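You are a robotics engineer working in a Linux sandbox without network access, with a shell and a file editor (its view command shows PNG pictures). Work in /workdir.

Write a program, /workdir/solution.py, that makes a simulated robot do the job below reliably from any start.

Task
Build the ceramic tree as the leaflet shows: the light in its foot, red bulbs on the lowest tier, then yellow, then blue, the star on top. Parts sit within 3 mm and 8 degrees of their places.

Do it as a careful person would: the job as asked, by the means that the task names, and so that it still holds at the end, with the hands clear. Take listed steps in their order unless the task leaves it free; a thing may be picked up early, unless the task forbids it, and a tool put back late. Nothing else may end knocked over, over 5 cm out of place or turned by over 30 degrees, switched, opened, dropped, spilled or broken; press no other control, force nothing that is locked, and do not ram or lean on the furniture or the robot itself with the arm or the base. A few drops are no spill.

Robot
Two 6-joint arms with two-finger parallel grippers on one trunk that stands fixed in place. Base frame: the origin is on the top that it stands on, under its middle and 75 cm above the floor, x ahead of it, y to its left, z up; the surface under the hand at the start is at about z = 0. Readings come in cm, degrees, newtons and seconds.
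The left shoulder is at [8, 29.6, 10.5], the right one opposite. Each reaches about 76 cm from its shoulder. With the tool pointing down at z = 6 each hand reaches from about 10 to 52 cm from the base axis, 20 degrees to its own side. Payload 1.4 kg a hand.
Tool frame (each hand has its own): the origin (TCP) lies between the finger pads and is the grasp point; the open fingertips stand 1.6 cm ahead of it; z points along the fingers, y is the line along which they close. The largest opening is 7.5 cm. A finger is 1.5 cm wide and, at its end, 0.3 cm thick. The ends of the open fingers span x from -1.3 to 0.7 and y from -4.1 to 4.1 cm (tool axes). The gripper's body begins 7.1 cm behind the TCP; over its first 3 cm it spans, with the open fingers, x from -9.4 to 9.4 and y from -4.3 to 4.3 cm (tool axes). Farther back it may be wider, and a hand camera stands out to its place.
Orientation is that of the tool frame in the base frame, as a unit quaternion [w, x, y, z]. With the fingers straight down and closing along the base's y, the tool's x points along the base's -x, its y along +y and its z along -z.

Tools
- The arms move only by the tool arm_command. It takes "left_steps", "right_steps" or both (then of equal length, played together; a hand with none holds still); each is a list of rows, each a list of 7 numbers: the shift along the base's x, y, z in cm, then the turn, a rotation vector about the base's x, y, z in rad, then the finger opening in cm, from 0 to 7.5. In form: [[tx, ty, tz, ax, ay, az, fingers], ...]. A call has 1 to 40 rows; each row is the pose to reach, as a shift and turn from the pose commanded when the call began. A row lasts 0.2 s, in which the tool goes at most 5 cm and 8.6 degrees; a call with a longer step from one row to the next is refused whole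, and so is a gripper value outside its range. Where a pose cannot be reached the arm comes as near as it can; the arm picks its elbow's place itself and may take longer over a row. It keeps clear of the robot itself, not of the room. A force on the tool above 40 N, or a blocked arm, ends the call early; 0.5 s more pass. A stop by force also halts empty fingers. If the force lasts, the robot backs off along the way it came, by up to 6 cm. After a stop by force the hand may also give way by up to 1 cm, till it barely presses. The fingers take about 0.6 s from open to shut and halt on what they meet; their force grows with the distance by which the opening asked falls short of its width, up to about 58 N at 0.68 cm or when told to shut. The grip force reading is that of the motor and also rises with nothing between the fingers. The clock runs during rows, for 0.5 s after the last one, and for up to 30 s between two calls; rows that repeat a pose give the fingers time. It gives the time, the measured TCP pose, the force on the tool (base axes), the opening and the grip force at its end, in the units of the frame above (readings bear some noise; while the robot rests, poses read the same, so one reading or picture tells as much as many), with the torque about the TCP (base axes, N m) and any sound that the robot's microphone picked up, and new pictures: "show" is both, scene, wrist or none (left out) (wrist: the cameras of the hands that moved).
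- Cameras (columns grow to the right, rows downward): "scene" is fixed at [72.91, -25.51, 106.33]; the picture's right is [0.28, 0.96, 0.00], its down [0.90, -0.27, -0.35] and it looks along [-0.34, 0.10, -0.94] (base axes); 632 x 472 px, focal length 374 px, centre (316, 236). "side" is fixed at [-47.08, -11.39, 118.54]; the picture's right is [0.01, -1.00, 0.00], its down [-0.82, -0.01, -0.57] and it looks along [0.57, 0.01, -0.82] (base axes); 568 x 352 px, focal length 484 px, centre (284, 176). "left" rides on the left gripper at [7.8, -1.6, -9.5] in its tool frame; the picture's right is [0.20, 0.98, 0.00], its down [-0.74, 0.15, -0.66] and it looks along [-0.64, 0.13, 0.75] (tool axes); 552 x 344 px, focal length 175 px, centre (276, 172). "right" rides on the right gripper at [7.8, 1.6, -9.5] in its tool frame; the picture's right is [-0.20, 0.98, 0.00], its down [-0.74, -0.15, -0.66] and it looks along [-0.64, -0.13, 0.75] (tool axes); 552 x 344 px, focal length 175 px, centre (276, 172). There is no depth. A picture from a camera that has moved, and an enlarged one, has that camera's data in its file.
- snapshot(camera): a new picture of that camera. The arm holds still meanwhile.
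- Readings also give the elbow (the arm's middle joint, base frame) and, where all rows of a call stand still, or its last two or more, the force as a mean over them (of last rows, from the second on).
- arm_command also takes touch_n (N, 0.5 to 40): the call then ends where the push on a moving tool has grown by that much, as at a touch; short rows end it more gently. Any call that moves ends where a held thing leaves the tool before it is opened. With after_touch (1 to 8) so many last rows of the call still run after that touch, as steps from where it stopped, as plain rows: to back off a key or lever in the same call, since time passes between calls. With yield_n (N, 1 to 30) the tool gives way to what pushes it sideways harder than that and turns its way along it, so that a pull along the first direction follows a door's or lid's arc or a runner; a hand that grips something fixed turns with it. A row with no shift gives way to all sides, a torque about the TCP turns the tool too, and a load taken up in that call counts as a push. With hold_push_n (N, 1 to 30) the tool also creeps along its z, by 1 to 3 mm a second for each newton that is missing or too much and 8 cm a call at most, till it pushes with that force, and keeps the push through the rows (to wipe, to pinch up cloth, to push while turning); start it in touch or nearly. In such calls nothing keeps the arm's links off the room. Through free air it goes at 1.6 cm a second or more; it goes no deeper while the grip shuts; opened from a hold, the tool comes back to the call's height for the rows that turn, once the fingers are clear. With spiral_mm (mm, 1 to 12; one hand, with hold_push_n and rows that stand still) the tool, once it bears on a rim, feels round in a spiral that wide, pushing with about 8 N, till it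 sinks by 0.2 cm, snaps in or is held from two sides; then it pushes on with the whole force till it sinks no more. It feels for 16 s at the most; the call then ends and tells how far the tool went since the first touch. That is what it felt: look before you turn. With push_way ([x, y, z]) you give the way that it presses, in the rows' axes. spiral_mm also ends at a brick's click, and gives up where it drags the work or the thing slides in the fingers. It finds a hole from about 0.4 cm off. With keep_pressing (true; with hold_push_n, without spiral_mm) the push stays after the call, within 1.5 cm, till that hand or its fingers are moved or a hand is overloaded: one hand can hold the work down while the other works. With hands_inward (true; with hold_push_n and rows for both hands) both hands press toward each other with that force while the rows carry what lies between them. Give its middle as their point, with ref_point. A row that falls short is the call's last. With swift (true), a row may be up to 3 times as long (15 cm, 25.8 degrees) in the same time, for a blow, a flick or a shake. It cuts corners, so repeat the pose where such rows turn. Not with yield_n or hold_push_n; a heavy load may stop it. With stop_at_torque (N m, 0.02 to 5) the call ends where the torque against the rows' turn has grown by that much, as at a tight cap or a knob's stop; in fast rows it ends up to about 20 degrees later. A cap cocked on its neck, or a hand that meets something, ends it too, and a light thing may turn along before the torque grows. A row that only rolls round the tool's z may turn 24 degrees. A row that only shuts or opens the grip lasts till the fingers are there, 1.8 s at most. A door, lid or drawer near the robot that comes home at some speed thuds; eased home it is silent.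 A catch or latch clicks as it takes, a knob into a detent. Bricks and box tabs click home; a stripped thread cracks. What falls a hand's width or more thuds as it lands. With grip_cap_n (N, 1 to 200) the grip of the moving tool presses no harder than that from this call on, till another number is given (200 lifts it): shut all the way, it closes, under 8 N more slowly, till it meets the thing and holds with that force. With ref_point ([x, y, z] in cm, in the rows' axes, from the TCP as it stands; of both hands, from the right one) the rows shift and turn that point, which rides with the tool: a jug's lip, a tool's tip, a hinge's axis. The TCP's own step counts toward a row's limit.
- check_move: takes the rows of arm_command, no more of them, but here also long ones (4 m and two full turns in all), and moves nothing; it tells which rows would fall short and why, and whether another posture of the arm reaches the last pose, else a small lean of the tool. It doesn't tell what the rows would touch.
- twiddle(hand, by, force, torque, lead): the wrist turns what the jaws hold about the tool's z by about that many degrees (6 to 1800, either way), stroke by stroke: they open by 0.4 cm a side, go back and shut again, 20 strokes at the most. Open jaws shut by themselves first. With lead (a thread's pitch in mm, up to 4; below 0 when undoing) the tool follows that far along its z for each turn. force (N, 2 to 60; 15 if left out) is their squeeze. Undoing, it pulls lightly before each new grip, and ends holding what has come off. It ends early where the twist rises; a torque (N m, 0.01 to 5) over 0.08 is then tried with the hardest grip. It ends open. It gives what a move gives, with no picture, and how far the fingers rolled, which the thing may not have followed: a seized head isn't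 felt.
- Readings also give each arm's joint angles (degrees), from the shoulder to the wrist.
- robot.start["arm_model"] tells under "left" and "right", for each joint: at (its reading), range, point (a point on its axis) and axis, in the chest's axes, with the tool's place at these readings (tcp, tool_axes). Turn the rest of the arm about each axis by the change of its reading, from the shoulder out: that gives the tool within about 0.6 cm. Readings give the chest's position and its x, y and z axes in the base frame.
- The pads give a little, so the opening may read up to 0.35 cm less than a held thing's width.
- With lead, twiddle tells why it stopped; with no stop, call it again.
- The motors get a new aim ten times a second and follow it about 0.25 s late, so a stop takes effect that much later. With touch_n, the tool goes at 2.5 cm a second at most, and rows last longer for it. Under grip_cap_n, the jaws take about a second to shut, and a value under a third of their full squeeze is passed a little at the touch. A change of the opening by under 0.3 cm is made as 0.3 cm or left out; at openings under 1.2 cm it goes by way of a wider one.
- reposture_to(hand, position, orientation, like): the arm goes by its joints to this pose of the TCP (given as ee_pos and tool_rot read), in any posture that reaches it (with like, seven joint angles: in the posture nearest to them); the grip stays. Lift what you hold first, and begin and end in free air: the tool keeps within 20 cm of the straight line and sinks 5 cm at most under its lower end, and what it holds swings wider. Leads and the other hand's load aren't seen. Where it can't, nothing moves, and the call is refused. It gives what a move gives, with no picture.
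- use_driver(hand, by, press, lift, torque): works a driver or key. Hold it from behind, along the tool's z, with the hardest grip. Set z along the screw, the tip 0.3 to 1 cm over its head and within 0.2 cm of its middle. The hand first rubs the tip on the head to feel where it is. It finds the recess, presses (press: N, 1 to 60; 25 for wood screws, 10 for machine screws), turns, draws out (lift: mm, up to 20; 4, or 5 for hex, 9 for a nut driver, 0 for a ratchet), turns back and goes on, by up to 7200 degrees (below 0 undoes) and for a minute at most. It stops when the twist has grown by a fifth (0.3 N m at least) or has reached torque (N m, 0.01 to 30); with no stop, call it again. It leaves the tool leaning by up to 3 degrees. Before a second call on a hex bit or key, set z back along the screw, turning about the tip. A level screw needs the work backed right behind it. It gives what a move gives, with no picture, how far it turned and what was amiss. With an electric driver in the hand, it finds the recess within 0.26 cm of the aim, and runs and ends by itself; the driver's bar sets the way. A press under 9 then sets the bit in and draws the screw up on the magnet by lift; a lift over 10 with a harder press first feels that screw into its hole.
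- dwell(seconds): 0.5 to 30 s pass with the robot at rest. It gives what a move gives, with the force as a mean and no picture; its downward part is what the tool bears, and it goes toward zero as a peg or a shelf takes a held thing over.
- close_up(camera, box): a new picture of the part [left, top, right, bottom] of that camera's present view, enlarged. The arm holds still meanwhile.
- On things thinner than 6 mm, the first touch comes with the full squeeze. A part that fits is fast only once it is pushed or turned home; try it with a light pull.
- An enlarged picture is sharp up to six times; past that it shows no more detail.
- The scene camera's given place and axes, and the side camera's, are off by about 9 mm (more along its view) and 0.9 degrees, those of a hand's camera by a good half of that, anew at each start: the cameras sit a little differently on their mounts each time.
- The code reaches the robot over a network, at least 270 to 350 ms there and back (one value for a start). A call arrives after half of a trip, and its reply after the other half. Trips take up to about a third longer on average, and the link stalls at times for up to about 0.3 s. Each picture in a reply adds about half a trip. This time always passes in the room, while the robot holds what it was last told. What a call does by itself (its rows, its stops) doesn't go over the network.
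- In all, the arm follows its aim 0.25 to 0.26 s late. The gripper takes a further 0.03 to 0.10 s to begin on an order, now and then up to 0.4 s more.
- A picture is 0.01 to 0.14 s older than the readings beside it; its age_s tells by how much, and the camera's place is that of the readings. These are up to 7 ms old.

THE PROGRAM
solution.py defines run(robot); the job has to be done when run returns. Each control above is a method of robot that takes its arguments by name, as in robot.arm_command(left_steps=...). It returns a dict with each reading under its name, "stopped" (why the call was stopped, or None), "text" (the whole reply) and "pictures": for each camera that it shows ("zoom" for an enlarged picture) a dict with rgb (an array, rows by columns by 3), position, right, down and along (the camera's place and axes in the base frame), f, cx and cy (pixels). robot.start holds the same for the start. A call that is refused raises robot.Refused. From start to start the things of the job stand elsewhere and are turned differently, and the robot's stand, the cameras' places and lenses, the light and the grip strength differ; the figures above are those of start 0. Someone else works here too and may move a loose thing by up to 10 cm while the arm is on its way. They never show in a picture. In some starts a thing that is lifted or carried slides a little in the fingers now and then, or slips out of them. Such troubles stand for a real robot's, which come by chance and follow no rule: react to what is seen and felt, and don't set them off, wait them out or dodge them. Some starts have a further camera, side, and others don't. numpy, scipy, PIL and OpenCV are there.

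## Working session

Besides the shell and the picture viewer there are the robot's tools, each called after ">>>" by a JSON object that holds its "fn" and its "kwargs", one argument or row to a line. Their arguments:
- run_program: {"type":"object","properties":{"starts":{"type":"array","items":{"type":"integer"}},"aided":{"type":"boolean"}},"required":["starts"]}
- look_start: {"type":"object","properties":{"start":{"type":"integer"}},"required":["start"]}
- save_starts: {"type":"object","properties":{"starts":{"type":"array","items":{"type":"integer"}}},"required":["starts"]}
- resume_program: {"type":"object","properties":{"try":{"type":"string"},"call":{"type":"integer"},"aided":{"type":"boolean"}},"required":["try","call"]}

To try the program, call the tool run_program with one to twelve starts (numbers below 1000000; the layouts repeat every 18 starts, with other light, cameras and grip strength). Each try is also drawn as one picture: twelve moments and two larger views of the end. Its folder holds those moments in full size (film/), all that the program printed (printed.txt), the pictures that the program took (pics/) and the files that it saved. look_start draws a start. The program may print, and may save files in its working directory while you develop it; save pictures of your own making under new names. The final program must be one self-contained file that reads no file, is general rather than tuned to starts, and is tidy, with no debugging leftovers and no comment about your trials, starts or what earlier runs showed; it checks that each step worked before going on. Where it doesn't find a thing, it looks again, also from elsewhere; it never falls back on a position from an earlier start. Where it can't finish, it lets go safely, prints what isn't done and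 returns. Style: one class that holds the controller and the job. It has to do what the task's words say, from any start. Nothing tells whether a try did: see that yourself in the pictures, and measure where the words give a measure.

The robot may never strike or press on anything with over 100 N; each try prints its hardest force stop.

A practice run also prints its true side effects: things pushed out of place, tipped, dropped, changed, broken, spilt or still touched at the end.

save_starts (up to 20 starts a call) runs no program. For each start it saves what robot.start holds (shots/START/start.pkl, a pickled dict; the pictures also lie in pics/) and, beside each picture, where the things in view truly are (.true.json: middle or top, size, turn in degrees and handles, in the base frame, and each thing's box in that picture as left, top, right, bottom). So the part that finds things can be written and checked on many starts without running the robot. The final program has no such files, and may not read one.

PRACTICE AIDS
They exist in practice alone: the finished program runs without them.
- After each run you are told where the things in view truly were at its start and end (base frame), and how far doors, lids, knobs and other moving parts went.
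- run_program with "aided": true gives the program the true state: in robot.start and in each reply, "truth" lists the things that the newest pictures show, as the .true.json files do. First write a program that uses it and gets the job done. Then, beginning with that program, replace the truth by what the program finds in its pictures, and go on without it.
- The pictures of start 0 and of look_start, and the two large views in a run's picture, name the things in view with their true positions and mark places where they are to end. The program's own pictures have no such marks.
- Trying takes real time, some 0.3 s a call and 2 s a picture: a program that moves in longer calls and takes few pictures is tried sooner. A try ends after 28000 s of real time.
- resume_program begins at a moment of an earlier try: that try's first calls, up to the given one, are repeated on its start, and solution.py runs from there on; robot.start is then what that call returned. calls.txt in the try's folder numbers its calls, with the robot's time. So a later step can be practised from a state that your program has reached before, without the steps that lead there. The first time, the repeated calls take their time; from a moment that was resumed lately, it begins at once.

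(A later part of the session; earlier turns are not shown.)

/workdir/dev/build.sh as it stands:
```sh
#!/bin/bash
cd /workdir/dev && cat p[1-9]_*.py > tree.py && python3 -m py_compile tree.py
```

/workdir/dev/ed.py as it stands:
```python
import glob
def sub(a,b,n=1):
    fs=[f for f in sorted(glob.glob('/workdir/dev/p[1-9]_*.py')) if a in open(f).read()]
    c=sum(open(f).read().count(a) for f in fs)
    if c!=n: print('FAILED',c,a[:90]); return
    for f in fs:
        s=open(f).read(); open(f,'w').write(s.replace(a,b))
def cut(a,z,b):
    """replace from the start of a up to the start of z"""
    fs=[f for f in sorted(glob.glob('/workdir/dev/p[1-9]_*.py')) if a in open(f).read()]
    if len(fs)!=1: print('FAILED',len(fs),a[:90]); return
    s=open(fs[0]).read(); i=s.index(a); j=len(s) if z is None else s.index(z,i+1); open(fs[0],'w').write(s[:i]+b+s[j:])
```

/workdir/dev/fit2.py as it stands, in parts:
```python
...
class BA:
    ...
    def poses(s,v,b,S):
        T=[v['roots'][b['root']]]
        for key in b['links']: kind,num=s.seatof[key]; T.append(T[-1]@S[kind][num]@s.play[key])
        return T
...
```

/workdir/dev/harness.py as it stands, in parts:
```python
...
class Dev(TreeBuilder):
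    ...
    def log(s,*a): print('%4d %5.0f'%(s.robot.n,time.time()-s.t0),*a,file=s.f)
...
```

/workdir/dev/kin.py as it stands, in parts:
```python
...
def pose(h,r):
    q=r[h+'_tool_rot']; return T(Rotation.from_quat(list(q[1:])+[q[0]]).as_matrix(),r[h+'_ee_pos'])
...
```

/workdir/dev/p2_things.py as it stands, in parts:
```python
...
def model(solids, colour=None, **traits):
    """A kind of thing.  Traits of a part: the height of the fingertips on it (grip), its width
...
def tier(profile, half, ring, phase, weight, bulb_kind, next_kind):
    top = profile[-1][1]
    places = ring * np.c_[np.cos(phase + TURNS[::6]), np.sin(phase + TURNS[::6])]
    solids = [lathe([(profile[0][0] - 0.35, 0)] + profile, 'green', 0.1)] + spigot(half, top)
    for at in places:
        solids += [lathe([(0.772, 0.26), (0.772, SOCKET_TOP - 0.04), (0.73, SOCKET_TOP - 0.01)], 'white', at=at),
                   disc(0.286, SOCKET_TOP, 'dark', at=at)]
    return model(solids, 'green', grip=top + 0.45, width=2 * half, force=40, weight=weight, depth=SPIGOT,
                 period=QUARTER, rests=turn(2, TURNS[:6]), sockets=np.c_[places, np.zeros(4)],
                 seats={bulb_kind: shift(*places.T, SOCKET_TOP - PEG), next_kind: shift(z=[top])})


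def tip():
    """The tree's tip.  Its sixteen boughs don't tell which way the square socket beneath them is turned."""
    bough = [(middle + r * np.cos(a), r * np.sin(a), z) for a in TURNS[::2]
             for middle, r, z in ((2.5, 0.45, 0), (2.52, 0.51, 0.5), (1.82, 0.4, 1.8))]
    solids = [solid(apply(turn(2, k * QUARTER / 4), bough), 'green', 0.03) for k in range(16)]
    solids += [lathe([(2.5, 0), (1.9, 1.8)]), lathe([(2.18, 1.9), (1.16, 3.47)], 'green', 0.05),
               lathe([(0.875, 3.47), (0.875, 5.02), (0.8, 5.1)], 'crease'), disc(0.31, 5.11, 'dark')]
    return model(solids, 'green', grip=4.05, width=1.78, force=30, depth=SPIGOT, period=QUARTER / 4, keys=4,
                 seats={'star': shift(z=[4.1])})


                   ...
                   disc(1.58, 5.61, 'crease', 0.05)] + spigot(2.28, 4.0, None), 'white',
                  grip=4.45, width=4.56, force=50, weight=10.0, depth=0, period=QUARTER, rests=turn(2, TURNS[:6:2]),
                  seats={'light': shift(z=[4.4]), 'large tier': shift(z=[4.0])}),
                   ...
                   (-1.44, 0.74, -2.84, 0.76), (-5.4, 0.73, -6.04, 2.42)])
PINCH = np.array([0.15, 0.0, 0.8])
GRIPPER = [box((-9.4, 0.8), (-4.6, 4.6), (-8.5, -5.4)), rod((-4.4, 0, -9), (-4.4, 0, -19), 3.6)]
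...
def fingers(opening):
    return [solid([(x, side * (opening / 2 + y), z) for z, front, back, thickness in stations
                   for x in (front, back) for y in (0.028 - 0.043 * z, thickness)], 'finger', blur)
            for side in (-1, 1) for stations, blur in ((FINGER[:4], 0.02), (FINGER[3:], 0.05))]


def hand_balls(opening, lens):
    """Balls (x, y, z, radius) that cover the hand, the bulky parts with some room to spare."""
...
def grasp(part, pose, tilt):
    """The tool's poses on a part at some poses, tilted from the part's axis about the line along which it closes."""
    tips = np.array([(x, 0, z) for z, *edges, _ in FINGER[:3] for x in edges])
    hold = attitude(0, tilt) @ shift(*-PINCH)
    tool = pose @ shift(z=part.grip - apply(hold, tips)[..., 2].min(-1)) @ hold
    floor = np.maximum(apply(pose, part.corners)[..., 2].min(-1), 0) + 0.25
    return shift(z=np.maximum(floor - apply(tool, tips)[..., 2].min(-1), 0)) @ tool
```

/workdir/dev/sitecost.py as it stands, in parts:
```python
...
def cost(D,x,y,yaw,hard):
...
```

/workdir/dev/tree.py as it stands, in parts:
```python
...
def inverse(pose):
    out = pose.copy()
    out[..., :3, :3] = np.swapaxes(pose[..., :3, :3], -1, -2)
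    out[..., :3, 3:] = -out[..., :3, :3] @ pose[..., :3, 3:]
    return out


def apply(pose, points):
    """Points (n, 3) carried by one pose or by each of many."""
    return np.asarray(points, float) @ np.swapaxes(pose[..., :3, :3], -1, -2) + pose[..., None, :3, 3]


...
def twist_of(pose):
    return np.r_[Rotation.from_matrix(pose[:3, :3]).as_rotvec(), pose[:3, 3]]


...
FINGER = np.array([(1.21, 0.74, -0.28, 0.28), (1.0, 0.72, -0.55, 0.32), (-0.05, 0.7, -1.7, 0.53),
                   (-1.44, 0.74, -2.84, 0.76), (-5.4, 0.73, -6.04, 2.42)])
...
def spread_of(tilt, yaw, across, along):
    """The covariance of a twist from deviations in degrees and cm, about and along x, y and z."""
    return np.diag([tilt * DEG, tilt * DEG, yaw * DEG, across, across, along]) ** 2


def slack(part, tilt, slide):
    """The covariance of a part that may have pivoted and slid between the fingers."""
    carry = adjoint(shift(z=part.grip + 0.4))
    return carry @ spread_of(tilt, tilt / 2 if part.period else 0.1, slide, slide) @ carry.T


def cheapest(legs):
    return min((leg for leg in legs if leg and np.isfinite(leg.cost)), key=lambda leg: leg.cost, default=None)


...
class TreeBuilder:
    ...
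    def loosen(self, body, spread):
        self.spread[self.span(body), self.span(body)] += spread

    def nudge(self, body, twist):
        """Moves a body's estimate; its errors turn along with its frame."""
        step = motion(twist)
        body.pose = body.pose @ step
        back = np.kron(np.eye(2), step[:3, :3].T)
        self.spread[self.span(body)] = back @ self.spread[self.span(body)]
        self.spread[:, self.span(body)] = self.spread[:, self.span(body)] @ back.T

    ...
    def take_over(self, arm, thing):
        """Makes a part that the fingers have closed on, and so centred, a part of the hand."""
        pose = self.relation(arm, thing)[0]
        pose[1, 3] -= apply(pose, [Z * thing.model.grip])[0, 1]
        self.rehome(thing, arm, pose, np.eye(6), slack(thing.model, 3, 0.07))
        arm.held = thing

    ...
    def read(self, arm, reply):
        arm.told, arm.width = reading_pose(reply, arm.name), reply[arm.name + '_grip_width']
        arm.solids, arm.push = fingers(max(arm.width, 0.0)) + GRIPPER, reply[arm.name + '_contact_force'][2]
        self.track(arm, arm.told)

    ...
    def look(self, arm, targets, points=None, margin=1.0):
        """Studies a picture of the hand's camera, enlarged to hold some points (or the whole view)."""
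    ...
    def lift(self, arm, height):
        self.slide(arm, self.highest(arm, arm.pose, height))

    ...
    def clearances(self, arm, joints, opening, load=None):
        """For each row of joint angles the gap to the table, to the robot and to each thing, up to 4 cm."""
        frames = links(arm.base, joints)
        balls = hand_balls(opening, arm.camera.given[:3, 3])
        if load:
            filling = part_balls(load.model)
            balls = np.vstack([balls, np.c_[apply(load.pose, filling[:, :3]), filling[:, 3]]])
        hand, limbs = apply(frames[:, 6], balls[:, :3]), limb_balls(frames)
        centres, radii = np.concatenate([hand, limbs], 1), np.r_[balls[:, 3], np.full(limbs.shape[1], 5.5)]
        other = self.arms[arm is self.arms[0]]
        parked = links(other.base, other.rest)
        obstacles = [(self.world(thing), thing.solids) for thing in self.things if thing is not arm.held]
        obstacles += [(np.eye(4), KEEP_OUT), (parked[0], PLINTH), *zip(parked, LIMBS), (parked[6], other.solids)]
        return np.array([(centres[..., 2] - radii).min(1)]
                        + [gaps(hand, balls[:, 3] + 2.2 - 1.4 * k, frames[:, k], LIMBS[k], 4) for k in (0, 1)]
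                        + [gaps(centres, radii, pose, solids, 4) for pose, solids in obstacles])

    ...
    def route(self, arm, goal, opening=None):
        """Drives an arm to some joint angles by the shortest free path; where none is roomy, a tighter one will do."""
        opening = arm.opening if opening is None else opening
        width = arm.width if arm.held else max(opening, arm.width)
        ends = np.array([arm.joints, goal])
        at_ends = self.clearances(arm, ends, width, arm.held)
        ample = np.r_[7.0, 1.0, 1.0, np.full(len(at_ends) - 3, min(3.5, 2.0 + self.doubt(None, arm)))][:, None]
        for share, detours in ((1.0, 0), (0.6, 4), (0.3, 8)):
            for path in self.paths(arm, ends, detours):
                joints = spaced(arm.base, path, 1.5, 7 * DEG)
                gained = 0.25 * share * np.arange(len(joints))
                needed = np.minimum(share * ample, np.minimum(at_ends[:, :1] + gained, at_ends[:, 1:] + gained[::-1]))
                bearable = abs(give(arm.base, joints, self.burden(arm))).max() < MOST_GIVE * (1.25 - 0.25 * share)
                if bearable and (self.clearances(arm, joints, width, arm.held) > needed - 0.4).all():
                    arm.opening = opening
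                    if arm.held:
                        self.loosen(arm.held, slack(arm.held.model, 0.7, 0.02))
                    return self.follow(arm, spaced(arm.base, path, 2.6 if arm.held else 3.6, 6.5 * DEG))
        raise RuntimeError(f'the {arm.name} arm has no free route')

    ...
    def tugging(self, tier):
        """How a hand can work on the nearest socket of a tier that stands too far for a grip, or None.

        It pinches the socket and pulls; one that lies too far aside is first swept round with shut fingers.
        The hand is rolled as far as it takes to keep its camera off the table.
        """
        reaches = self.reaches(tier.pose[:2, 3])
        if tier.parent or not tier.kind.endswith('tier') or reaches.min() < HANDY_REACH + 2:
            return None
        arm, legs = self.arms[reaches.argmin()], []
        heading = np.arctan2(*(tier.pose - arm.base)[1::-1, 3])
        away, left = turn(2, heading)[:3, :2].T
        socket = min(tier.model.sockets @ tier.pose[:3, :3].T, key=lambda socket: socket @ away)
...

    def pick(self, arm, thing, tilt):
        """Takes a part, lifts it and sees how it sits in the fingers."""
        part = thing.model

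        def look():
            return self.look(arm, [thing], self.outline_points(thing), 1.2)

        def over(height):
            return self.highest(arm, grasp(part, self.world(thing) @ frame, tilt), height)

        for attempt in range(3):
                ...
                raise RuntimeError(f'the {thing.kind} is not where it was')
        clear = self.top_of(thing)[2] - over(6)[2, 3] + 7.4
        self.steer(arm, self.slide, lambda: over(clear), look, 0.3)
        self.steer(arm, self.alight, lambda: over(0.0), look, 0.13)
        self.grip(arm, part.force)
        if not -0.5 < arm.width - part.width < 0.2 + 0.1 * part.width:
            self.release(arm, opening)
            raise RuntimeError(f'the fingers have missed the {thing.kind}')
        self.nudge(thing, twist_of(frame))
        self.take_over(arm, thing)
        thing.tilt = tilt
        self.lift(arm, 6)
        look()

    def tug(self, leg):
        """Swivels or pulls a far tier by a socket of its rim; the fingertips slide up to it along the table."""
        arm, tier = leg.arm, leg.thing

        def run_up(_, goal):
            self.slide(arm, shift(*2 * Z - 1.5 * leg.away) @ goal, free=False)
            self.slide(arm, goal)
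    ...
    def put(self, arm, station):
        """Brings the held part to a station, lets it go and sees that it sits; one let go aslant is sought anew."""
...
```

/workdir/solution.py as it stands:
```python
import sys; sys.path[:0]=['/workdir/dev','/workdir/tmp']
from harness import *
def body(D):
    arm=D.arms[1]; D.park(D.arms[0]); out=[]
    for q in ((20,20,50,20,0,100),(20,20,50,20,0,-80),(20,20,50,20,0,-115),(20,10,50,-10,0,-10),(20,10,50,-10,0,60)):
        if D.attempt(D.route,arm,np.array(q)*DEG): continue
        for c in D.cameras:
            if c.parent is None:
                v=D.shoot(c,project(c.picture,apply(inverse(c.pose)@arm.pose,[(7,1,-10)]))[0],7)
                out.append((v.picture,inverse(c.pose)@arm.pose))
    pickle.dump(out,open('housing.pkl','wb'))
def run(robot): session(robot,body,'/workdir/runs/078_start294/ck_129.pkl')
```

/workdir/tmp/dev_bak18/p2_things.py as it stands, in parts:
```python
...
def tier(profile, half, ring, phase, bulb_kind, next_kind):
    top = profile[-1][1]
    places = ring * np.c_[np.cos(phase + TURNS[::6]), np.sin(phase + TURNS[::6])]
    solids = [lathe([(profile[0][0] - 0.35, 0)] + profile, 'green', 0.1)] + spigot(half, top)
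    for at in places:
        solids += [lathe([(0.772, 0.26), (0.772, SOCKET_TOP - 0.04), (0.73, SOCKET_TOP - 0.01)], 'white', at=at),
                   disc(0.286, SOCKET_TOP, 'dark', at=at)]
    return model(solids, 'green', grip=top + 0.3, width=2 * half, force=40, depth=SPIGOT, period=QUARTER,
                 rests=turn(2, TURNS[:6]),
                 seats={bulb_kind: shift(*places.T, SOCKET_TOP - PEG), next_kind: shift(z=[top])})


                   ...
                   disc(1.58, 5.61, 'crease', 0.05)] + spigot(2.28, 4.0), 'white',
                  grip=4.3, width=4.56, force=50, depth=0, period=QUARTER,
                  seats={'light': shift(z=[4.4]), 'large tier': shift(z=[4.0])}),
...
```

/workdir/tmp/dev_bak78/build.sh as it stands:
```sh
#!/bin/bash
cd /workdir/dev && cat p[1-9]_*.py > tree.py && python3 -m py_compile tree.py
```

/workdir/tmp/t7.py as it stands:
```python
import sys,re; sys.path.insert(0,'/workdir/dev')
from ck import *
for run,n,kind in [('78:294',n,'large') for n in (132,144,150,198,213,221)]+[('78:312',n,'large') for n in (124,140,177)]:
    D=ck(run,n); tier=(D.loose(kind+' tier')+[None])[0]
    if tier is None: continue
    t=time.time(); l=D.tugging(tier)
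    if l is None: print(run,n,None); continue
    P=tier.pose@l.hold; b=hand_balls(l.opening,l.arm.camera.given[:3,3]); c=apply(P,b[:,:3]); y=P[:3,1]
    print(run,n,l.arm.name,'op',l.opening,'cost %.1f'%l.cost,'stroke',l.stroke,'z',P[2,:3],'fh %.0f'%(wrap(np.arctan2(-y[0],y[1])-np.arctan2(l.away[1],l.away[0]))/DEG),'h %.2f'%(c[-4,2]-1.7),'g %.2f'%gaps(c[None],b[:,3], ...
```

```bash
cd /workdir; cat dev/p4_vision.py; cat dev/p6_job.py
```

```text
    # ------------------------------------------------------------ seeing

    def scene(self, frame=None, without=()):
        """All that may hide something, as (pose, solids) in a body's frame."""
        back = inverse(self.world(frame))
        scene = [(self.world(body), body.solids) for body in self.things + self.arms if body not in without]
        scene += [pair for arm in self.arms for pair in zip(arm.frames, LIMBS)] + [(np.eye(4), STAND)]
        return [(back @ pose, solids) for pose, solids in scene]

    def snap(self, camera, centre, zoom):
        if zoom < 1.1:
            return self.robot.snapshot(camera=camera.name)['pictures'][camera.name]
        size = np.array(camera.picture['rgb'].shape[1::-1])
        half = size / zoom / 2
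        centre = np.clip(centre, half, size - half)
        corners = [int(value) for value in np.r_[centre - half, centre + half].round()]
        return self.robot.close_up(camera=camera.name, box=corners)['pictures']['zoom']

    def shoot(self, camera, centre=None, zoom=1.0):
        """A new picture, enlarged about a pixel of the camera's whole view; a swaying arm is waited for."""
        arm, picture = camera.parent, self.snap(camera, centre, zoom)
        if arm:
            for _ in range(3):
                sway = twist_of(inverse(shift(*arm.offset) @ arm.told @ camera.given) @ picture_pose(picture))
                if length(sway[:3]) < 0.35 * DEG and length(sway[3:]) < 0.25:
                    break
                self.read(arm, self.robot.dwell(seconds=0.6))
                picture = self.snap(camera, centre, zoom)
            self.read_picture(arm, picture)
        return SimpleNamespace(camera=camera, picture=picture, planes={})

    def in_sight(self, view, points, border=0.0, without=()):
        """Which points of the world show in a picture, at least border cm from its edge."""
        local = apply(inverse(self.world(view.camera)), points)
        room = border * view.picture['f'] / np.maximum(local[:, 2:], 1.0)
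        free = cast(np.zeros(3), local, self.scene(view.camera, without))[0] > length(local)
        return free & (local[:, 2] > 1) & in_frame(view.picture, project(view.picture, local), room)

    def stray(self, view, thing):
        """How far a thing may lie to the side of the line of sight on which it is expected, in cm."""
        pose, _, spread = self.relation(view.camera, thing)
        ray = pose[:3, 3] @ pose[:3, :3] / length(pose[:3, 3])
        return np.sqrt(max(np.trace(spread[3:, 3:]) - ray @ spread[3:, 3:] @ ray, 0))

    def sights(self, view, body):
        """What a fit of a body needs: its expected pose with rates and covariance, its solids and the scene."""
        expected, rates, spread = self.relation(view.camera, body)
        distance = length(expected[:3, 3])
        ray = expected[:3, 3] @ expected[:3, :3] / distance
        size = view.picture['f'] / distance * (3.0 if body in self.arms else max(body.model.radius, 2.0))
        warp, blur = (np.hypot(0.003, 0.5 / size), 0.012) if view.camera.parent else (0.05, 0.1)
        spread = spread + spread_of(1.5 * warp / DEG, 0.25, blur, blur)
        spread[3:, 3:] += (warp * distance) ** 2 * np.outer(ray, ray)
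        sharp = view.picture['f'] / distance > 15
        solids = [piece for piece in body.solids if sharp or piece.paint != 'crease']
        return SimpleNamespace(expected=expected, rates=rates, spread=spread, solids=solids,
                               scene=self.scene(view.camera, [body]))

    def settle(self, view, body, sights, pose, enough=0.62):
        """Fits a body from a pose near the true one and lets the filter learn from it.

        True where the picture bears it out, False where it speaks against it, None where it can't tell.
        """
        fit = fit_outline(view.picture, pose, sights.expected, sights.spread, sights.solids, sights.scene)
        if fit is None:
            return None
        change = twist_of(inverse(sights.expected) @ fit.pose)
        if fit.share < 0.3 or change @ np.linalg.solve(sights.spread, change) > 40:
            return False
        if fit.share < enough:
            return None
        self.absorb(sights.rates, sights.spread, change, fit.information)
        return True

    def locate(self, view, body, enough=0.62):
        """Looks for a known body within its uncertainty; the answer is that of settle."""
        sights, kind = self.sights(view, body), body.kind if body in self.things else 'hand'
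        spread, turns = sights.spread, [0.0]
        if spread[2, 2] > (9 * DEG) ** 2 and kind not in ('foot', 'hand'):
            turns = np.arange(-45, 45, 11.25) * DEG
            turns = turns[(turns ** 2 < 7 * spread[2, 2]) & (abs(turns) <= body.model.period / 2 + DEG)]
            spread = spread - np.outer(spread[2], spread[2]) * (1 - (4 * DEG) ** 2 / spread[2, 2]) / spread[2, 2]
        tries = [(*sweep_outline(view.picture, sights.expected @ turn(2, angle), spread, sights.solids,
                                 sights.scene, view.planes), angle) for angle in turns]
        pose, _, angle = max(tries, key=lambda found: found[1] - 0.01 * abs(found[2]))
        if angle:
            self.nudge(self.root(body), angle * np.eye(6)[2])
            sights = self.sights(view, body)
        found = self.settle(view, body, sights, pose, enough)
        if angle and not found:
            self.nudge(self.root(body), -angle * np.eye(6)[2])
        if found and kind == 'foot' and view.camera.parent:
            self.read_square(view, body, sights.scene)
        if found is not False and kind.endswith('bulb') and self.world(body)[2, 2] < 0.5:
            self.read_ends(view, body, pose, sights.scene)
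        return found

    def read_ends(self, view, bulb, pose, scene):
        """Takes a lying bulb to point the other way where that fits better; from afar its ends look alike."""
        flip, spread, shares = shift(z=bulb.model.height) @ turn(0, np.pi), spread_of(2, 0.1, 0.1, 0.2), []
        for guess in (pose, pose @ flip):
            found, _ = sweep_outline(view.picture, guess, spread, bulb.solids, scene, view.planes)
            fit = fit_outline(view.picture, found, guess, spread, bulb.solids, scene)
            shares.append(fit.share if fit else np.nan)
        if shares[1] > max(0.8, shares[0] + 0.12):
            self.nudge(bulb, twist_of(flip))
            self.loosen(bulb, self.resting_spread(bulb, 0.2, 3) if bulb.parent is None else spread)

    def read_square(self, view, foot, scene):
        """Learns how the foot is turned, which only its spigot shows."""
        angle = square_turn(view.picture, self.relation(view.camera, foot)[0], scene)
        if angle is not None:
            if abs(angle) > 5 * DEG:
                self.loosen(foot, spread_of(0, 30, 0, 0))
            self.measure(view.camera, foot, angle * np.eye(6)[2], spread_of(90, 1.3, ANYWHERE, ANYWHERE))

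    def follow_up(self, view, thing):
        """Locates a thing that matters now, allowing that it may have been shifted or have slid.

        A tier's wavy outline meets fewer edges, and so does a part between the fingers; that is let pass
        where the thing is as expected.
        """
        root = self.root(thing)
        if root.parent:
            looser = [slack(root.model, 8 * size, 0.3 * size) for size in (1, 2.5)]
        else:
            looser = [self.resting_spread(root, 0.6, 2 if self.guests(root) else 12)]
        lenient = [(0, 0.45)] if thing.model.colour == 'green' or thing.parent in self.arms else []
        for extra, enough in [(0, 0.62), *((extra, 0.62) for extra in looser), *lenient]:
            before = self.spread.copy()
            self.loosen(root, extra)
            if self.locate(view, thing, enough):
                return True
            self.spread = before
        return False

    def study(self, view, targets=()):
        """Updates all that a picture shows, big things first; tells whether the targets were found."""
        found, back = [], inverse(self.world(view.camera))
        for thing in sorted(self.things, key=lambda thing: (thing not in targets, -thing.model.bulk)):
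            if thing in targets:
                found.append(self.follow_up(view, thing))
                thing.sightings += bool(found[-1])
            elif thing in self.things and thing.kind != 'leaflet':
                self.review(view, thing, apply(back @ self.world(thing), [Z * thing.model.height / 2])[0])
        self.discover(view)
        return all(found)

    def review(self, view, thing, middle):
        """Updates a bystander, or drops it where it plainly isn't any more."""
        size = thing.model.radius * view.picture['f'] / max(middle[2], 1.0)
        if middle[2] < 3 or size < 4 or not in_frame(view.picture, project(view.picture, middle), -size):
            return
        doubt = self.stray(view, thing)
        if doubt > 0.5 + thing.model.bulk:
            return
        found = self.locate(view, thing)
        thing.sightings += bool(found)
        if found is False and thing.parent is None and not self.guests(thing):
            axis = apply(self.world(thing), np.outer((0.2, 0.6, 1.0), Z) * thing.model.height)
            if self.in_sight(view, axis, thing.model.radius + doubt, [thing]).all():
                self.forget(thing)

    @staticmethod
    def resting_spread(thing, across, yaw=12):
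        """The doubt about a thing that rests somewhere, free to have moved across the table."""
        upright, leaning = abs(thing.pose[2, 2]) > 0.9, thing.pose[2, 3] > 0.3
        yaw = 0.1 if upright and not thing.model.period else yaw
        tilt = 5 if leaning else 0.15 if thing.model.radius > 1 else 1
        carry = adjoint(inverse(thing.pose) @ shift(*thing.pose[:3, 3]))
        return carry @ spread_of(tilt, yaw, across, 0.12 if leaning else 0.02) @ carry.T

    def on_table(self, points, margin=0.0):
        """Which points lie before the wall and within an arm's length."""
        near = self.reaches(points[:, :2]).min(0) < 85
        sheet = self.one('leaflet')
        if sheet is None:
            return near
        depth = apply(inverse(sheet.pose), points)[:, 0]
        return near & (depth < WALL - margin) & (depth > WALL - TABLE_DEPTH + margin)

    def discover(self, view):
        """Takes the coloured patches that nothing known accounts for as new things."""
        for colour, mask in colour_masks(view.picture['rgb'] * view.camera.gains).items():
            hulls = [hull for hull in blobs(mask) if in_frame(view.picture, hull, 2).all()]
            for hull in hulls:
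                eye = self.world(view.camera)
                pixels = (hull[::1 + len(hull) // 8] * 2 + middle_of(hull)) / 3
                rays = unproject(view.picture, pixels) @ eye[:3, :3].T
                if (rays[:, 2] > -0.15 * length(rays)).any():
                    continue
                ground = eye[:3, 3] - rays * eye[2, 3] / rays[:, 2:]
                if not self.on_table(ground).any():
                    continue
                depth, paint = cast(eye[:3, 3], rays, self.scene(without=[self.one('board')]))
                if np.mean(depth < length(ground - eye[:3, 3])) < 0.3:
                    self.recognise(view, colour, hull)
        if self.one('board') is None and self.one('star'):
            self.find_board(view, self.one('star'))

    def guesses(self, view, colour, hull):
        """The kinds, models and poses whose outline is most like a patch.

        The coarser the picture, the more it counts that most parts stand; one that is missed is always tried,
        and may have fallen.
        """
        eye, board = self.world(view.camera), self.one('board')
        ray = eye[:3, :3] @ unproject(view.picture, middle_of(hull))
        scale, guesses = view.picture['f'] * -ray[2] / eye[2, 3], []
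        for kind, part in [*MODELS.items(), *(pair for pair in FALLEN if pair[0] == self.missed)]:
            for rest in part.rests if part.colour == colour else ():
                middle = apply(rest, part.tinted).mean(0)
                pose = shift(*(eye[:3, 3] + ray * (middle[2] - eye[2, 3]) / ray[2] - middle)) @ rest
                boarded = board and self.covers(board, apply(pose, part.tinted).mean(0), 0)
                if part is MODELS['star'] and board and not boarded:
                    continue
                if part is not MODELS['star'] and boarded:
                    rise = BOARD_TOP - (PEG if part.pegged and rest[2, 2] > 0.9 else 0)
                    pose = shift(*(ray * rise / ray[2])) @ pose
                height = pose[2, 3] - rest[2, 3] + middle[2] - eye[2, 3]
                for _ in range(2):
                    shadow = hull_of(project(view.picture, apply(inverse(eye) @ pose, part.tinted)))
                    offset = unproject(view.picture, middle_of(shadow)) @ eye[:3, :3].T
                    pose = shift(*(ray / ray[2] - offset / offset[2]) * height) @ pose
                guesses.append(SimpleNamespace(kind=kind, model=part, pose=pose,
                                               score=likeness(hull, shadow) - 1.25 / scale * (rest[2, 2] < 0.5)))
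        guesses.sort(key=lambda guess: -guess.score)
        sought = [guess for guess in guesses[6:] if guess.kind == self.missed != guesses[0].kind and guess.score > 0.5]
        return [guess for guess in guesses[:6] if guess.score > max(0.5, guesses[0].score - 0.15)] + sought[:6]

    def recognise(self, view, colour, hull):
        """Takes a patch for the likeliest thing, if the fit bears that out and the thing isn't known yet."""
        back, scene = inverse(self.world(view.camera)), self.scene(view.camera)
        guesses = self.guesses(view, colour, hull)
        if not guesses or len(self.things) > SLOTS - 14:
            return
        for guess in guesses:
            guess.solids = [piece for piece in guess.model.solids if piece.paint != 'crease']
            guess.found, score = sweep_outline(view.picture, back @ guess.pose, self.resting_spread(guess, 0.2),
                                               guess.solids, scene, view.planes)
            guess.score += score
        best = max(guesses, key=lambda guess: guess.score)
        for other in self.things:
            apart = length(self.world(other)[:3, 3] - best.pose[:3, 3])
            if other.kind == best.kind and apart < 1.0 + 3 * self.stray(view, other):
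                return
        thing = self.add_thing(best.kind, best.model, best.pose, self.resting_spread(best, ANYWHERE))
        sights = self.sights(view, thing)
        sights.solids = best.solids
        if not self.settle(view, thing, sights, best.found):
            return self.forget(thing)
        self.places.append(thing.pose[:2, 3])
        if thing.kind == 'foot':
            self.loosen(thing, spread_of(0, 30, 0, 0))

    def find_leaflet(self, view):
        """Tries each green patch as each of the leaflet's drawings, with the sheet turned every way."""
        eye, sheet = self.world(view.camera), MODELS['leaflet']
        masks = colour_masks(view.picture['rgb'] * view.camera.gains)
        rays = [eye[:3, :3] @ unproject(view.picture, middle_of(hull)) for hull in blobs(masks['green'])]
        poses = [shift(*(eye[:3, 3] + ray * (mark[2] - eye[2, 3]) / ray[2])) @ turn(2, np.arange(-120, 120, 3) * DEG)
                 @ shift(*-mark) for ray in rays if ray[2] < -0.1 for mark in sheet.green]
        poses = np.concatenate(poses + [shift(2 * TABLE_DEPTH)[None]])
        poses = poses[inverse(poses)[:, 0, 3] < -10]

        def share(mask, marks):
            pixels = project(view.picture, apply(inverse(eye) @ poses, marks))
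            values = np.sqrt(sample(cv2.blur(np.float32(mask), (3, 3)), pixels))
            return (values * in_frame(view.picture, pixels)).mean(1)

        pale = cv2.erode(np.uint8(masks['white'] | masks['green']), np.ones((3, 3)))
        score = (share(masks['green'], sheet.green) * share(masks['white'], sheet.white)
                 * (1 - share(pale, sheet.neither)) ** 0.5)
        best = poses[score.argmax()]
        rivals = (length(poses[:, :3, 3] - best[:3, 3]) > 6) | (abs(wrap(yaw_of(poses) - yaw_of(best))) > 15 * DEG)
        if score.max() > max(0.33, 1.4 * score[rivals].max(initial=0)):
            found, _ = sweep_outline(view.picture, inverse(eye) @ best, spread_of(1.5, 3, 1.5, 0.7), sheet.solids,
                                     self.scene(view.camera), view.planes)
            thing = self.add_thing('leaflet', sheet, best, spread_of(1.5, 12, ANYWHERE, 0.7))
            self.settle(view, thing, self.sights(view, thing), found)

    def find_board(self, view, star):
        """Seeks the pattern of holes that lies around the star."""
        board, best = MODELS['board'], (0.3, None)
        if star.parent or star.pose[2, 2] < 0.9:
            return
        back, scene = inverse(self.world(view.camera)), self.scene(view.camera)
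        for angle in np.arange(-1, 2) * 10 * DEG:
            for side in (-QUARTER, QUARTER):
                pose = shift(*star.pose[:2, 3]) @ turn(2, yaw_of(star.pose) + side + angle)
                found, score = sweep_outline(view.picture, back @ pose, spread_of(0.1, 3, 0.2, 0.05), board.solids,
                                             scene, view.planes)
                if score > best[0]:
                    best = score, found, pose
        if best[1] is not None:
            thing = self.add_thing('board', board, best[2], spread_of(0.1, 12, ANYWHERE, 0.05))
            if not self.settle(view, thing, self.sights(view, thing), best[1]):
                return self.forget(thing)
            for other in [other for other in self.things if other.kind.endswith('bulb') and other.parent is None]:
                if self.covers(thing, other.pose[:3, 3], 1):
                    self.forget(other)

    @staticmethod
    def covers(board, point, margin):
        """Whether a point lies over the board, or within a margin of it."""
        return gaps(np.array([[*point[:2], 1.0]]), np.zeros(1), board.pose, board.solids[:1], 2) <= margin

    def survey(self):
        """Pictures of the fixed cameras that cover the table, tile by tile."""
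        for camera in [camera for camera in self.cameras if camera.parent is None]:
            local = apply(inverse(camera.pose), GROUND[self.on_table(GROUND)])
            pixels = project(camera.picture, local)
            left = in_frame(camera.picture, pixels, 2) & (local[:, 2] > 0)
            zoom = np.clip(9 * np.median(local[:, 2]) / camera.picture['f'], 1.2, 4)
            half = np.array(camera.picture['rgb'].shape[1::-1]) / zoom / 2
            covers = (abs(pixels[:, None] - pixels) < 0.8 * half).all(-1)
            while left.sum() > 8:
                best = covers[:, left].sum(1).argmax()
                left &= ~covers[best]
                yield self.shoot(camera, pixels[best], zoom)

    def close_ups(self, point, zoom):
        """Enlarged pictures of a place from the fixed cameras."""
        for camera in self.cameras:
            if camera.parent is None:
                yield self.shoot(camera, project(camera.picture, apply(inverse(camera.pose), [point]))[0], zoom)

    def look(self, arm, targets, points=None, margin=1.0):
        """Studies a picture of the hand's camera, enlarged to hold some points (or the whole view)."""
        camera, centre, zoom = arm.camera, None, 1.0
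        if points is not None:
            local = apply(inverse(self.world(camera)), points)
            pixels = project(camera.picture, local)
            room = margin * camera.picture['f'] / np.maximum(local[:, 2:], 3)
            low, high = (pixels - room).min(0), (pixels + room).max(0)
            centre, zoom = (low + high) / 2, min(4.0, *(camera.picture['rgb'].shape[1::-1] / (high - low)))
        return self.study(self.shoot(camera, centre, zoom), targets)

    # ------------------------------------------------------------ exploring

    def explore(self):
        """Finds the leaflet and the parts, and learns the errors of both arms."""
        for camera in self.cameras:
            if camera.parent is None and self.one('leaflet') is None:
                self.find_leaflet(SimpleNamespace(camera=camera, picture=camera.picture, planes={}))
        for arm, swing in itertools.product(self.arms[::-1], (0, 35, -35)):
            if self.one('leaflet') is None:
                self.route(arm, np.array([swing, -20, 90, 65, 0, 0]) * DEG)
                self.find_leaflet(self.shoot(arm.camera))
        for arm in self.arms:
            self.choose_rest(arm)
            self.park(arm)
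        for view in self.survey():
            self.study(view)
        for arm in self.arms:
            self.attempt(self.calibrate, arm)
        self.search(*KIT)

    def calibrate(self, arm):
        """Looks at the big things near an arm from several sides, and at its own fingers."""
        marks = [thing for thing in self.things if thing.model.colour in ('green', 'white')]
        marks.sort(key=lambda thing: abs(length(thing.pose[:3, 3] - arm.base[:3, 3]) - 35) - 4 * thing.model.radius)
        headings = []
        for mark, opening in zip(marks[:2] * 3, (7.5, 4.5, 2.0)):
            if self.visit(self.top_of(mark), (24, 32, 42), headings, [arm], opening):
                self.locate(self.shoot(arm.camera, np.array(arm.camera.picture['rgb'].shape[1::-1]) / 2, 3.0), arm)
                self.look(arm, [])

    def top_of(self, thing):
        """A point just above a thing."""
        corners = self.outline_points(thing)
        return np.r_[(corners.min(0) + corners.max(0))[:2] / 2, corners[:, 2].max() + 0.2]

    def outline_points(self, thing):
        return apply(self.world(thing), thing.model.corners)

    def visit(self, point, distances, headings=None, arms=None, opening=None):
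        """Brings the camera with the best view to a point, from a heading not yet in the list; gives its arm."""
        headings, options = [] if headings is None else headings, []
        for arm in arms or [arm for arm in self.arms if arm.held is None]:
            poses, cost = self.viewpoints(arm, point, distances)
            cost += sum(2 + 2 * np.cos(yaw_of(poses) - heading) for heading in headings)
            options.append((cost.min(), arm, poses[cost.argmin()]))
        cost, arm, pose = min(options, key=lambda option: option[0])
        if not np.isfinite(cost):
            return None
        headings.append(yaw_of(pose))
        self.travel(arm, pose, opening)
        return arm

    def inspect(self, thing):
        """Looks closely at a thing, from another side too if need be.

        True where it is there, False where it plainly isn't, None where its place stays hidden.
        """
        headings, verdict = [], None
        for _ in range(2):
            arm = self.visit(self.top_of(thing), (20, 26, 34), headings)
            if arm and self.look(arm, [thing], self.outline_points(thing), 3):
                return True
            if arm and self.in_sight(SimpleNamespace(camera=arm.camera, picture=arm.camera.picture),
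                                     self.outline_points(thing), 0, [thing]).mean() > 0.5:
                verdict = False
        return verdict

    def square_up(self, foot):
        """Looks down on the foot, from one side after another, till it is known how it is turned."""
        headings = []
        while self.relation(None, foot)[2][2, 2] > (4 * DEG) ** 2 and len(headings) < 4:
            arm = self.visit(self.top_of(foot), (20, 26, 34), headings)
            if arm is None:
                return
            if not self.look(arm, [foot]):
                self.refind(foot)
                raise RuntimeError('the foot is not where it was')
            self.look(arm, [foot], self.outline_points(foot), 0)

    def loose(self, kind):
        return [thing for thing in self.things if thing.kind == kind and thing.seat is None]

    def views(self):
        """Ever more laborious pictures: from where the hands are, from the fixed cameras, then from all around."""
        for arm in self.arms:
            if abs(arm.joints - arm.rest).max() > 10 * DEG:
                yield self.shoot(arm.camera)
                self.park(arm)
        yield from self.close_ups(np.r_[self.last_loss, 1], 2.5)
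        spots = GROUND[self.on_table(GROUND, 2)]
        worth = np.exp(-length(spots[:, None, :2] - np.array(self.places)).min(1) / 8)
        worth *= 1 + 4 * np.exp(-length(spots[:, :2] - self.last_loss) / 12)
        seen = np.zeros(len(spots), bool)
        for view in self.survey():
            seen |= self.in_sight(view, spots, 3)
            yield view
        worth[seen] *= 0.25
        for _ in range(16):
            target = spots[(worth * ((length(spots[:, None] - spots) < 14) @ worth)).argmax()]
            worth[length(spots - target) < 7] *= 0.1
            arm = self.visit(target, (26, 34, 44))
            if arm:
                view = self.shoot(arm.camera)
                worth[self.in_sight(view, spots, 3) & (length(spots - arm.pose[:3, 3]) < 28)] *= 0.1
                yield view

    def search(self, *kinds):
        """Looks the table over until loose parts of these kinds show, as many of each as are named."""
        views = self.views()
        while missing := [kind for kind in kinds if len(self.loose(kind)) < kinds.count(kind)]:
            view = next(views, None)
            if view is None:
                raise LookupError(f'no {missing[0]} is to be seen')
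            self.study(view)
```

```bash
cd /workdir/dev; export OMP_NUM_THREADS=1; python3 - <<'E'
from ed import *
sub("""        balls = hand_balls(opening, arm.camera.given[:3, 3])
        centres, radii = apply(poses, balls[:, :3]), balls[:, 3]
        cost[((centres[..., 2] - radii)[:, radii > 1] < 0.35).any(1)] = np.inf
""","""        balls = hand_balls(opening, lens := arm.camera.given[:3, 3])
        centres, radii = apply(poses, balls[:, :3]), balls[:, 3]
        cost[((centres[..., 2] - radii)[:, radii > 1] < 0.35).any(1) | (opening * lens[1] * poses[:, 2, 1] < 0)] = np.inf
""".replace("        cost[((centres[..., 2] - radii)[:, radii > 1] < 0.35).any(1) | (opening * lens[1] * poses[:, 2, 1] < 0)] = np.inf\n",
"        scraping = ((centres[..., 2] - radii)[:, radii > 1] < 0.35).any(1)\n        cost[scraping | (opening * lens[1] * poses[:, 2, 1] < 0)] = np.inf\n"))
sub("The hand is rolled as far as it takes to keep its camera off the table.","The hand is rolled as far as it takes to keep its camera off the table, for a pinch with the camera's side up.")
sub("grip=top + 0.45,","grip=top + 0.3,")
sub("grip=4.45,","grip=4.3,")
sub("grip=4.05,","grip=3.85,")
sub('''def cheapest(legs):''','''def sinking(part):
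    """The covariance of a heavy part that may have slid down between the fingers."""
    return spread_of(0, 0, 0, 0.4 if part.weight else 0)


def cheapest(legs):''')
sub("self.loosen(arm.held, slack(arm.held.model, 0.7, 0.02))","self.loosen(arm.held, slack(arm.held.model, 0.7, 0.02) + sinking(arm.held.model))")
sub('''    def pick(self, arm, thing, tilt):
        """Takes a part, lifts it and sees how it sits in the fingers."""
''','''    def pick(self, arm, thing, tilt, regrips=2):
        """Takes a part, lifts it and sees how it sits; a heavy one that has slid far is put back and taken anew."""
''')
sub('''        self.nudge(thing, twist_of(frame))
        self.take_over(arm, thing)
        thing.tilt = tilt
        self.lift(arm, 6)
        look()
''','''        self.nudge(thing, twist_of(frame))
        place = SimpleNamespace(host=thing.parent, seats=thing.pose[None], seat=None, focus=None)
        self.take_over(arm, thing)
        thing.tilt = tilt
        self.lift(arm, 6)
        self.loosen(thing, sinking(part))
        look()
        sunk = apply(inverse(thing.pose), FINGERTIP)[:, 2].min() - part.grip
        if regrips and part.weight and sunk > 0.6 and place.host is None and place.seats[0, 2, 2] > 0.9:
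            self.put(arm, place)
            self.pick(arm, thing, tilt, regrips - 1)
''')
sub('''PINCH = np.array''','''FINGERTIP = np.array([(x, 0, z) for z, *edges, _ in FINGER[:3] for x in edges])
PINCH = np.array''')
sub('''    tips = np.array([(x, 0, z) for z, *edges, _ in FINGER[:3] for x in edges])
''','')
sub("apply(hold, tips)","apply(hold, FINGERTIP)")
sub("apply(tool, tips)","apply(tool, FINGERTIP)")
E
bash build.sh; cd ..; python3 tmp/t7.py | cut -c1-110; grep -n "def pick" -B2 -A22 dev/harness.py; ls runs/078_start169/ck_* | sed 's/.*ck_//' | sort -n | tr '\n' ' '; cat dev/res.sh
```

```text
78:294 132 right op 2.4 cost 3.9 stroke [-10.84  -3.43  -0.  ] z [-0.73  0.36 -0.57] fh -16 h 0.65 g 0.16 [13.
78:294 144 right op 2.4 cost 3.7 stroke [-10.78  -3.41  -0.  ] z [-0.76  0.26 -0.59] fh -19 h 0.39 g -0.05 [15
78:294 150 right op 2.4 cost 9.4 stroke [-13.5   -4.34  -0.  ] z [-0.72  0.42 -0.55] fh -25 h 0.64 g 0.08 [14.
78:294 198 right op 2.4 cost 10.1 stroke [-16.1   -5.43  -0.  ] z [-0.69  0.53 -0.48] fh -28 h 0.40 g 0.32 [15
78:294 213 right op 2.4 cost 10.0 stroke [-16.05  -5.42  -0.  ] z [-0.69  0.53 -0.48] fh -28 h 0.40 g 0.32 [15
78:294 221 right op 2.4 cost 15.5 stroke [-17.03  -5.66  -0.  ] z [-0.67  0.58 -0.46] fh -30 h 0.50 g 0.31 [14
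78:312 124 right op 2.4 cost 3.9 stroke [-9.43 -2.95 -0.  ] z [-0.76  0.26 -0.59] fh -11 h 0.38 g 0.04 [13. 71
78:312 140 right op 2.4 cost 7.5 stroke [-13.37  -4.3   -0.  ] z [-0.72  0.42 -0.55] fh -25 h 0.66 g 0.09 [14.
78:312 177 right op 2.4 cost 1.9 stroke [-7.83 -2.82 -0.  ] z [-0.76  0.26 -0.59] fh -4 h 0.38 g 0.21 [ 15.  7
38.pkl 68.pkl 97.pkl 120.pkl 141.pkl 162.pkl 184.pkl 197.pkl 260.pkl 321.pkl 383.pkl 447.pkl #!/bin/bash
# res.sh RUN START CK LEGS : stub that resumes from a checkpoint and does so many legs
cd /workdir && bash dev/build.sh && cat > solution.py <<F
import sys; sys.path.insert(0,'/workdir/dev')
from harness import *
def body(D):
    for k in range($4):
        if not D.undone(): break
        if D.attempt(D.advance,*D.undone()[0]): D.attempt(D.recover)
def run(robot): session(robot,body,'/workdir/runs/$(printf %03d $1)_start$2/ck_$3.pkl')
F
```

```bash
cd /workdir; cat dev/harness.py | cut -c1-220
```

```text
"""dev wrapper: logging, records of fits, checkpoints"""
import io,contextlib,sys,time,pickle,os,traceback,importlib.util
import numpy as np
np.set_printoptions(precision=2,suppress=True,linewidth=200)
import tree
from tree import *
class Proxy:
    def __init__(s,robot,log): s.robot=robot; s.start=robot.start; s.Refused=robot.Refused; s.n=0; s.npic=0; s.log=log; s.last=None; s.truth=None; s.t=0; s.clock=0; s.cap=1300; s.lastmove=None
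    def __getattr__(s,name):
        f=getattr(s.robot,name)
        def call(**k):
            if s.n>s.cap: raise SystemError('dev cap')
            t=time.time(); r=f(**k); s.t+=time.time()-t; s.n+=1; s.last=r
            if 'truth' in r: s.truth=r['truth']
            if 'clock' in r: s.clock=r['clock']
            if name=='arm_command':
                s.lastmove=r
                for l in r['text'].split('\n'):
                    if not l.startswith(('clock','stops so far','left_','right_','chest','left joints','right joints')) and l.strip(): s.log('   TEXT',l[:200])
            return r
        return call
class Dev(TreeBuilder):
    verbose=1
    def __init__(s,robot):
        s.f=open('dbg.txt','w',buffering=1); s.t0=time.time(); s.recs=[]; s.moves=[]; s.real=robot
        s.robot=Proxy(robot,s.log); super().__init__(s.robot)
    def log(s,*a): print('%4d %5.0f'%(s.robot.n,time.time()-s.t0),*a,file=s.f)
    def shoot(s,camera,*a,**k):
        v=super().shoot(camera,*a,**k); v.n=s.robot.n; v.fits=[]
        s.recs.append(dict(n=v.n,cam=camera.name,pic={k:v for k,v in v.picture.items() if k!='rgb'},fits=v.fits,eye=s.world(camera),
            state=[(t.kind,s.world(t)) for t in s.things],arms=[(a.reading.copy(),a.errors.copy(),a.width) for a in s.arms],truth=s.robot.last.get('truth')))
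        return v
    def snap(s,camera,*a):
        p=super().snap(camera,*a); arm=camera.parent
        if arm:
            sw=twist_of(inverse(shift(*arm.offset)@arm.told@camera.given)@picture_pose(p)); a,b=length(sw[:3])/DEG,length(sw[3:])
            if a>0.25 or b>0.15: s.log('  SWAY %.2f deg %.2f cm'%(a,b))
        return p
    def read_ends(s,view,b,*a):
        p=b.pose.copy(); super().read_ends(view,b,*a)
        if p[:3,2]@b.pose[:3,2]<0: s.log('  FLIP',b.kind)
    def read_square(s,view,foot,scene):
        b=yaw_of(s.world(foot)); sd=np.sqrt(s.relation(None,foot)[2][2,2]); super().read_square(view,foot,scene); d=yaw_of(s.world(foot))-b
        if abs(d)>2*DEG or sd>4*DEG: s.log('  square %.1f -> %.1f sd %.1f'%(b/DEG,(b+d)/DEG,np.sqrt(s.relation(None,foot)[2][2,2])/DEG))
    def settle(s,view,body,sights,pose,*a):
        keep={}; fo=tree.fit_outline
        def spy(*a): keep['fit']=fo(*a); return keep['fit']
        tree.fit_outline=spy
        try: r=super().settle(view,body,sights,pose,*a)
        finally: tree.fit_outline=fo
        fit=keep['fit']; kind=getattr(body,'kind','hand')
        if fit is not None and hasattr(view,'fits'):
            ch=twist_of(inverse(sights.expected)@fit.pose); chi=ch@np.linalg.solve(sights.spread,ch)
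            view.fits.append((kind,body.slot,fit.pose,r,fit.share,chi,fit.count,fit.information,sights.expected,getattr(body.parent,'name',getattr(body.parent,'kind',None))))
        return r
    def study(s,view,targets=()):
        before=list(s.things); t=time.time(); r=super().study(view,targets)
        short=lambda k:k.replace(' bulb','').replace(' tier','')
        s.log('  pic',view.camera.name,'f%d'%view.picture['f'],' '.join('%s%s:%.2f/%.0f'%('' if f[3] else '!',short(f[0]),f[4],f[5]) for f in view.fits),'%.1fs'%(time.time()-t),
              *['+%s%s'%(short(x.kind),x.pose[:3,3].round(1)) for x in s.things if not any(x is y for y in before)],*['-%s%s'%(short(x.kind),x.pose[:3,3].round(1)) for x in before if not any(x is y for y in s.things)])
        return r
    def follow(s,arm,path,free=True,**k):
        goal=tool_pose(arm.base,path[-1]); d=goal[:3,3]-arm.pose[:3,3]; caller=sys._getframe(1).f_code.co_name
        super().follow(arm,path,free,**k)
        if caller!='route': s.log('  '+caller,d,'miss',arm.pose[:3,3]-goal[:3,3],'F',np.array(s.robot.lastmove[arm.name+'_contact_force']).round(0),'w',arm.width)
    def route(s,arm,goal,opening=None):
        t=time.time(); super().route(arm,goal,opening); s.log('  route',arm.name,arm.pose[:3,3].round(1),(arm.joints/DEG).round(0),'miss',arm.pose[:3,3]-tool_pose(arm.base,goal)[:3,3])
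    def grip(s,arm,force):
        super().grip(arm,force); s.log('  grip ->',arm.width,s.robot.lastmove[arm.name+'_grip_force'])
    def release(s,arm,opening):
        p=arm.pose[:3,3].copy(); super().release(arm,opening); s.log('  release ->',arm.width,arm.pose[:3,3]-p)
    def advance(s,*a):
        s.checkpoint()
        try: super().advance(*a)
        finally: s.close(False)
    def attempt(s,step,*a):
        with contextlib.redirect_stdout(io.StringIO()): t=super().attempt(step,*a)
        if t: s.log('MISHAP',step.__name__,type(t).__name__,t,*(traceback.format_exception(t)[-3:] if isinstance(t,(IndexError,KeyError,ValueError)) else ()))
        return t
    def plan(s,things,goals):
        t=time.time(); p=super().plan(things,goals)
        if p is None: return None
        st=p.station
        s.log('PLAN',p.thing.kind,s.world(p.thing)[:3,3].round(1),p.arm.name,'tilt %.0f cost %.1f'%(99 if p.tilt is None else p.tilt/DEG,p.cost),'->',getattr(st.host,'kind','table'),st.seat,(s.world(st.host)@st.seats[0])
        return p
    def resiting(s,foot):
        p=super().resiting(foot)
        if p: s.log('PLAN foot',foot.pose[:3,3].round(1),p.arm.name,'tilt %.0f cost %.1f'%(p.tilt/DEG,p.cost),'-> table',p.station.seats[0,:3,3])
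        return p
    def making_way(s,*a):
        s.log('MAKEWAY?'); p=super().making_way(*a)
        if p: s.log('PLAN makeway',p.thing.kind,p.arm.name,p.tilt/DEG,p.cost,p.station.seats[0,:3,3])
        return p
    def tug(s,l): s.log('PLAN tug',l.thing.kind,l.thing.pose[:3,3],l.opening,l.stroke,'cost %.1f'%l.cost); super().tug(l)
    def clearing(s,*a):
        p=super().clearing(*a)
        if p: s.log('PLAN clearing',p.thing.kind,s.world(p.thing)[:3,3],p.arm.name,p.tilt/DEG,p.cost,(s.world(p.station.host)@p.station.seats[0])[:3,3])
        return p
    def probe(s,thing,host,seat,tag):
        rel,_,S=s.relation(host,thing); off=s.world(thing)[:3,3]-(s.world(host)@seat)[:3,3]; rel=inverse(seat)@rel
        s.log('  REL',tag,off,'tilt',rel[:2,2]/DEG,'yaw %.1f'%(yaw_of(rel)/DEG),'sd',np.sqrt(np.diag(S))[3:],'host',s.world(host)[:3,3],'ht %.1f'%(np.arccos(min(1,s.world(host)[2,2]))/DEG))
    def search(s,*k): s.log('SEARCH',k[0] if len(k)==1 else [x for x in set(k) if len(s.loose(x))!=k.count(x)]); super().search(*k)
    def audit(s): s.checkpoint(); s.log('AUDIT'); super().audit()
    def dump(s):
        for t in [t for t in s.things if t.seat is None]:
            W=s.world(t); s.log('   ',t.kind,W[:3,3],'yaw %.0f tilt %.1f'%(yaw_of(W)/DEG,np.arccos(min(1,W[2,2]))/DEG),'seen',t.sightings,'sd',np.sqrt(np.diag(s.relation(None,t)[2]))[2:5]*(57,1,1))
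        for a in [a for a in s.arms if hasattr(a,'camera')]: s.log('   ',a.name,a.errors[:6]/DEG,'sd',np.sqrt(np.diag(s.spread))[a.slot:a.slot+6]/DEG,'base',a.errors[12:]*(57,57,57,1,1,1),'cam',twist_of(inverse(a.camera.
    def checkpoint(s):
        pickle.dump({k:getattr(s,k) for k in s.__dict__ if k not in('f','t0','recs','moves','real','robot')},open('ck_%d.pkl'%s.robot.n,'wb'))
    def restore(s,path):
        s.__dict__.update(pickle.load(open(path,'rb'))); s.robot.n=int(path.split('_')[-1][:-4])
        for t in s.things: t.model=next((m for k,m in FALLEN if k==t.kind and len(m.rests)==len(t.model.rests)),MODELS[t.kind]); t.solids=t.model.solids
        s.__dict__.setdefault("missed",None); [(t.__dict__.setdefault("tries",[]),t.__dict__.setdefault("tilt",0.0)) for t in s.things]
        for a in s.arms: a.__dict__.setdefault("lead",0.0); a.offset=np.linalg.solve(a.sums[:,:6],a.sums[:,6])[3:]
    def close(s,end=True):
        if end: s.dump(); s.log('END robot time %.0f clock %.0f'%(s.robot.t,s.robot.clock))
        pickle.dump(s.recs,open('recs.pkl','wb'))
def session(robot,body,ck=None):
    D=Dev(robot)
    try:
        if ck: D.restore(ck)
        body(D)
    except Exception: D.log(traceback.format_exc()); print('EXC',traceback.format_exc().split('\n')[-2])
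    finally: D.close()
```

```bash
cd /workdir; python3 - <<'E'
p='dev/harness.py'; s=open(p).read()
s=s.replace("    def tug(s,l):","""    def pick(s,arm,thing,tilt,regrips=2):
        if regrips<2: s.log('MISHAP REGRIP',thing.kind)
        super().pick(arm,thing,tilt,regrips)
        s.log('  SUNK',thing.kind,'%.2f'%(apply(inverse(thing.pose),FINGERTIP)[:,2].min()-thing.model.grip))
    def tug(s,l):""")
open(p,'w').write(s)
E
bash dev/res.sh 78 169 184 2; cat solution.py | tail -3
```

```text
        if not D.undone(): break
        if D.attempt(D.advance,*D.undone()[0]): D.attempt(D.recover)
def run(robot): session(robot,body,'/workdir/runs/078_start169/ck_184.pkl')
```

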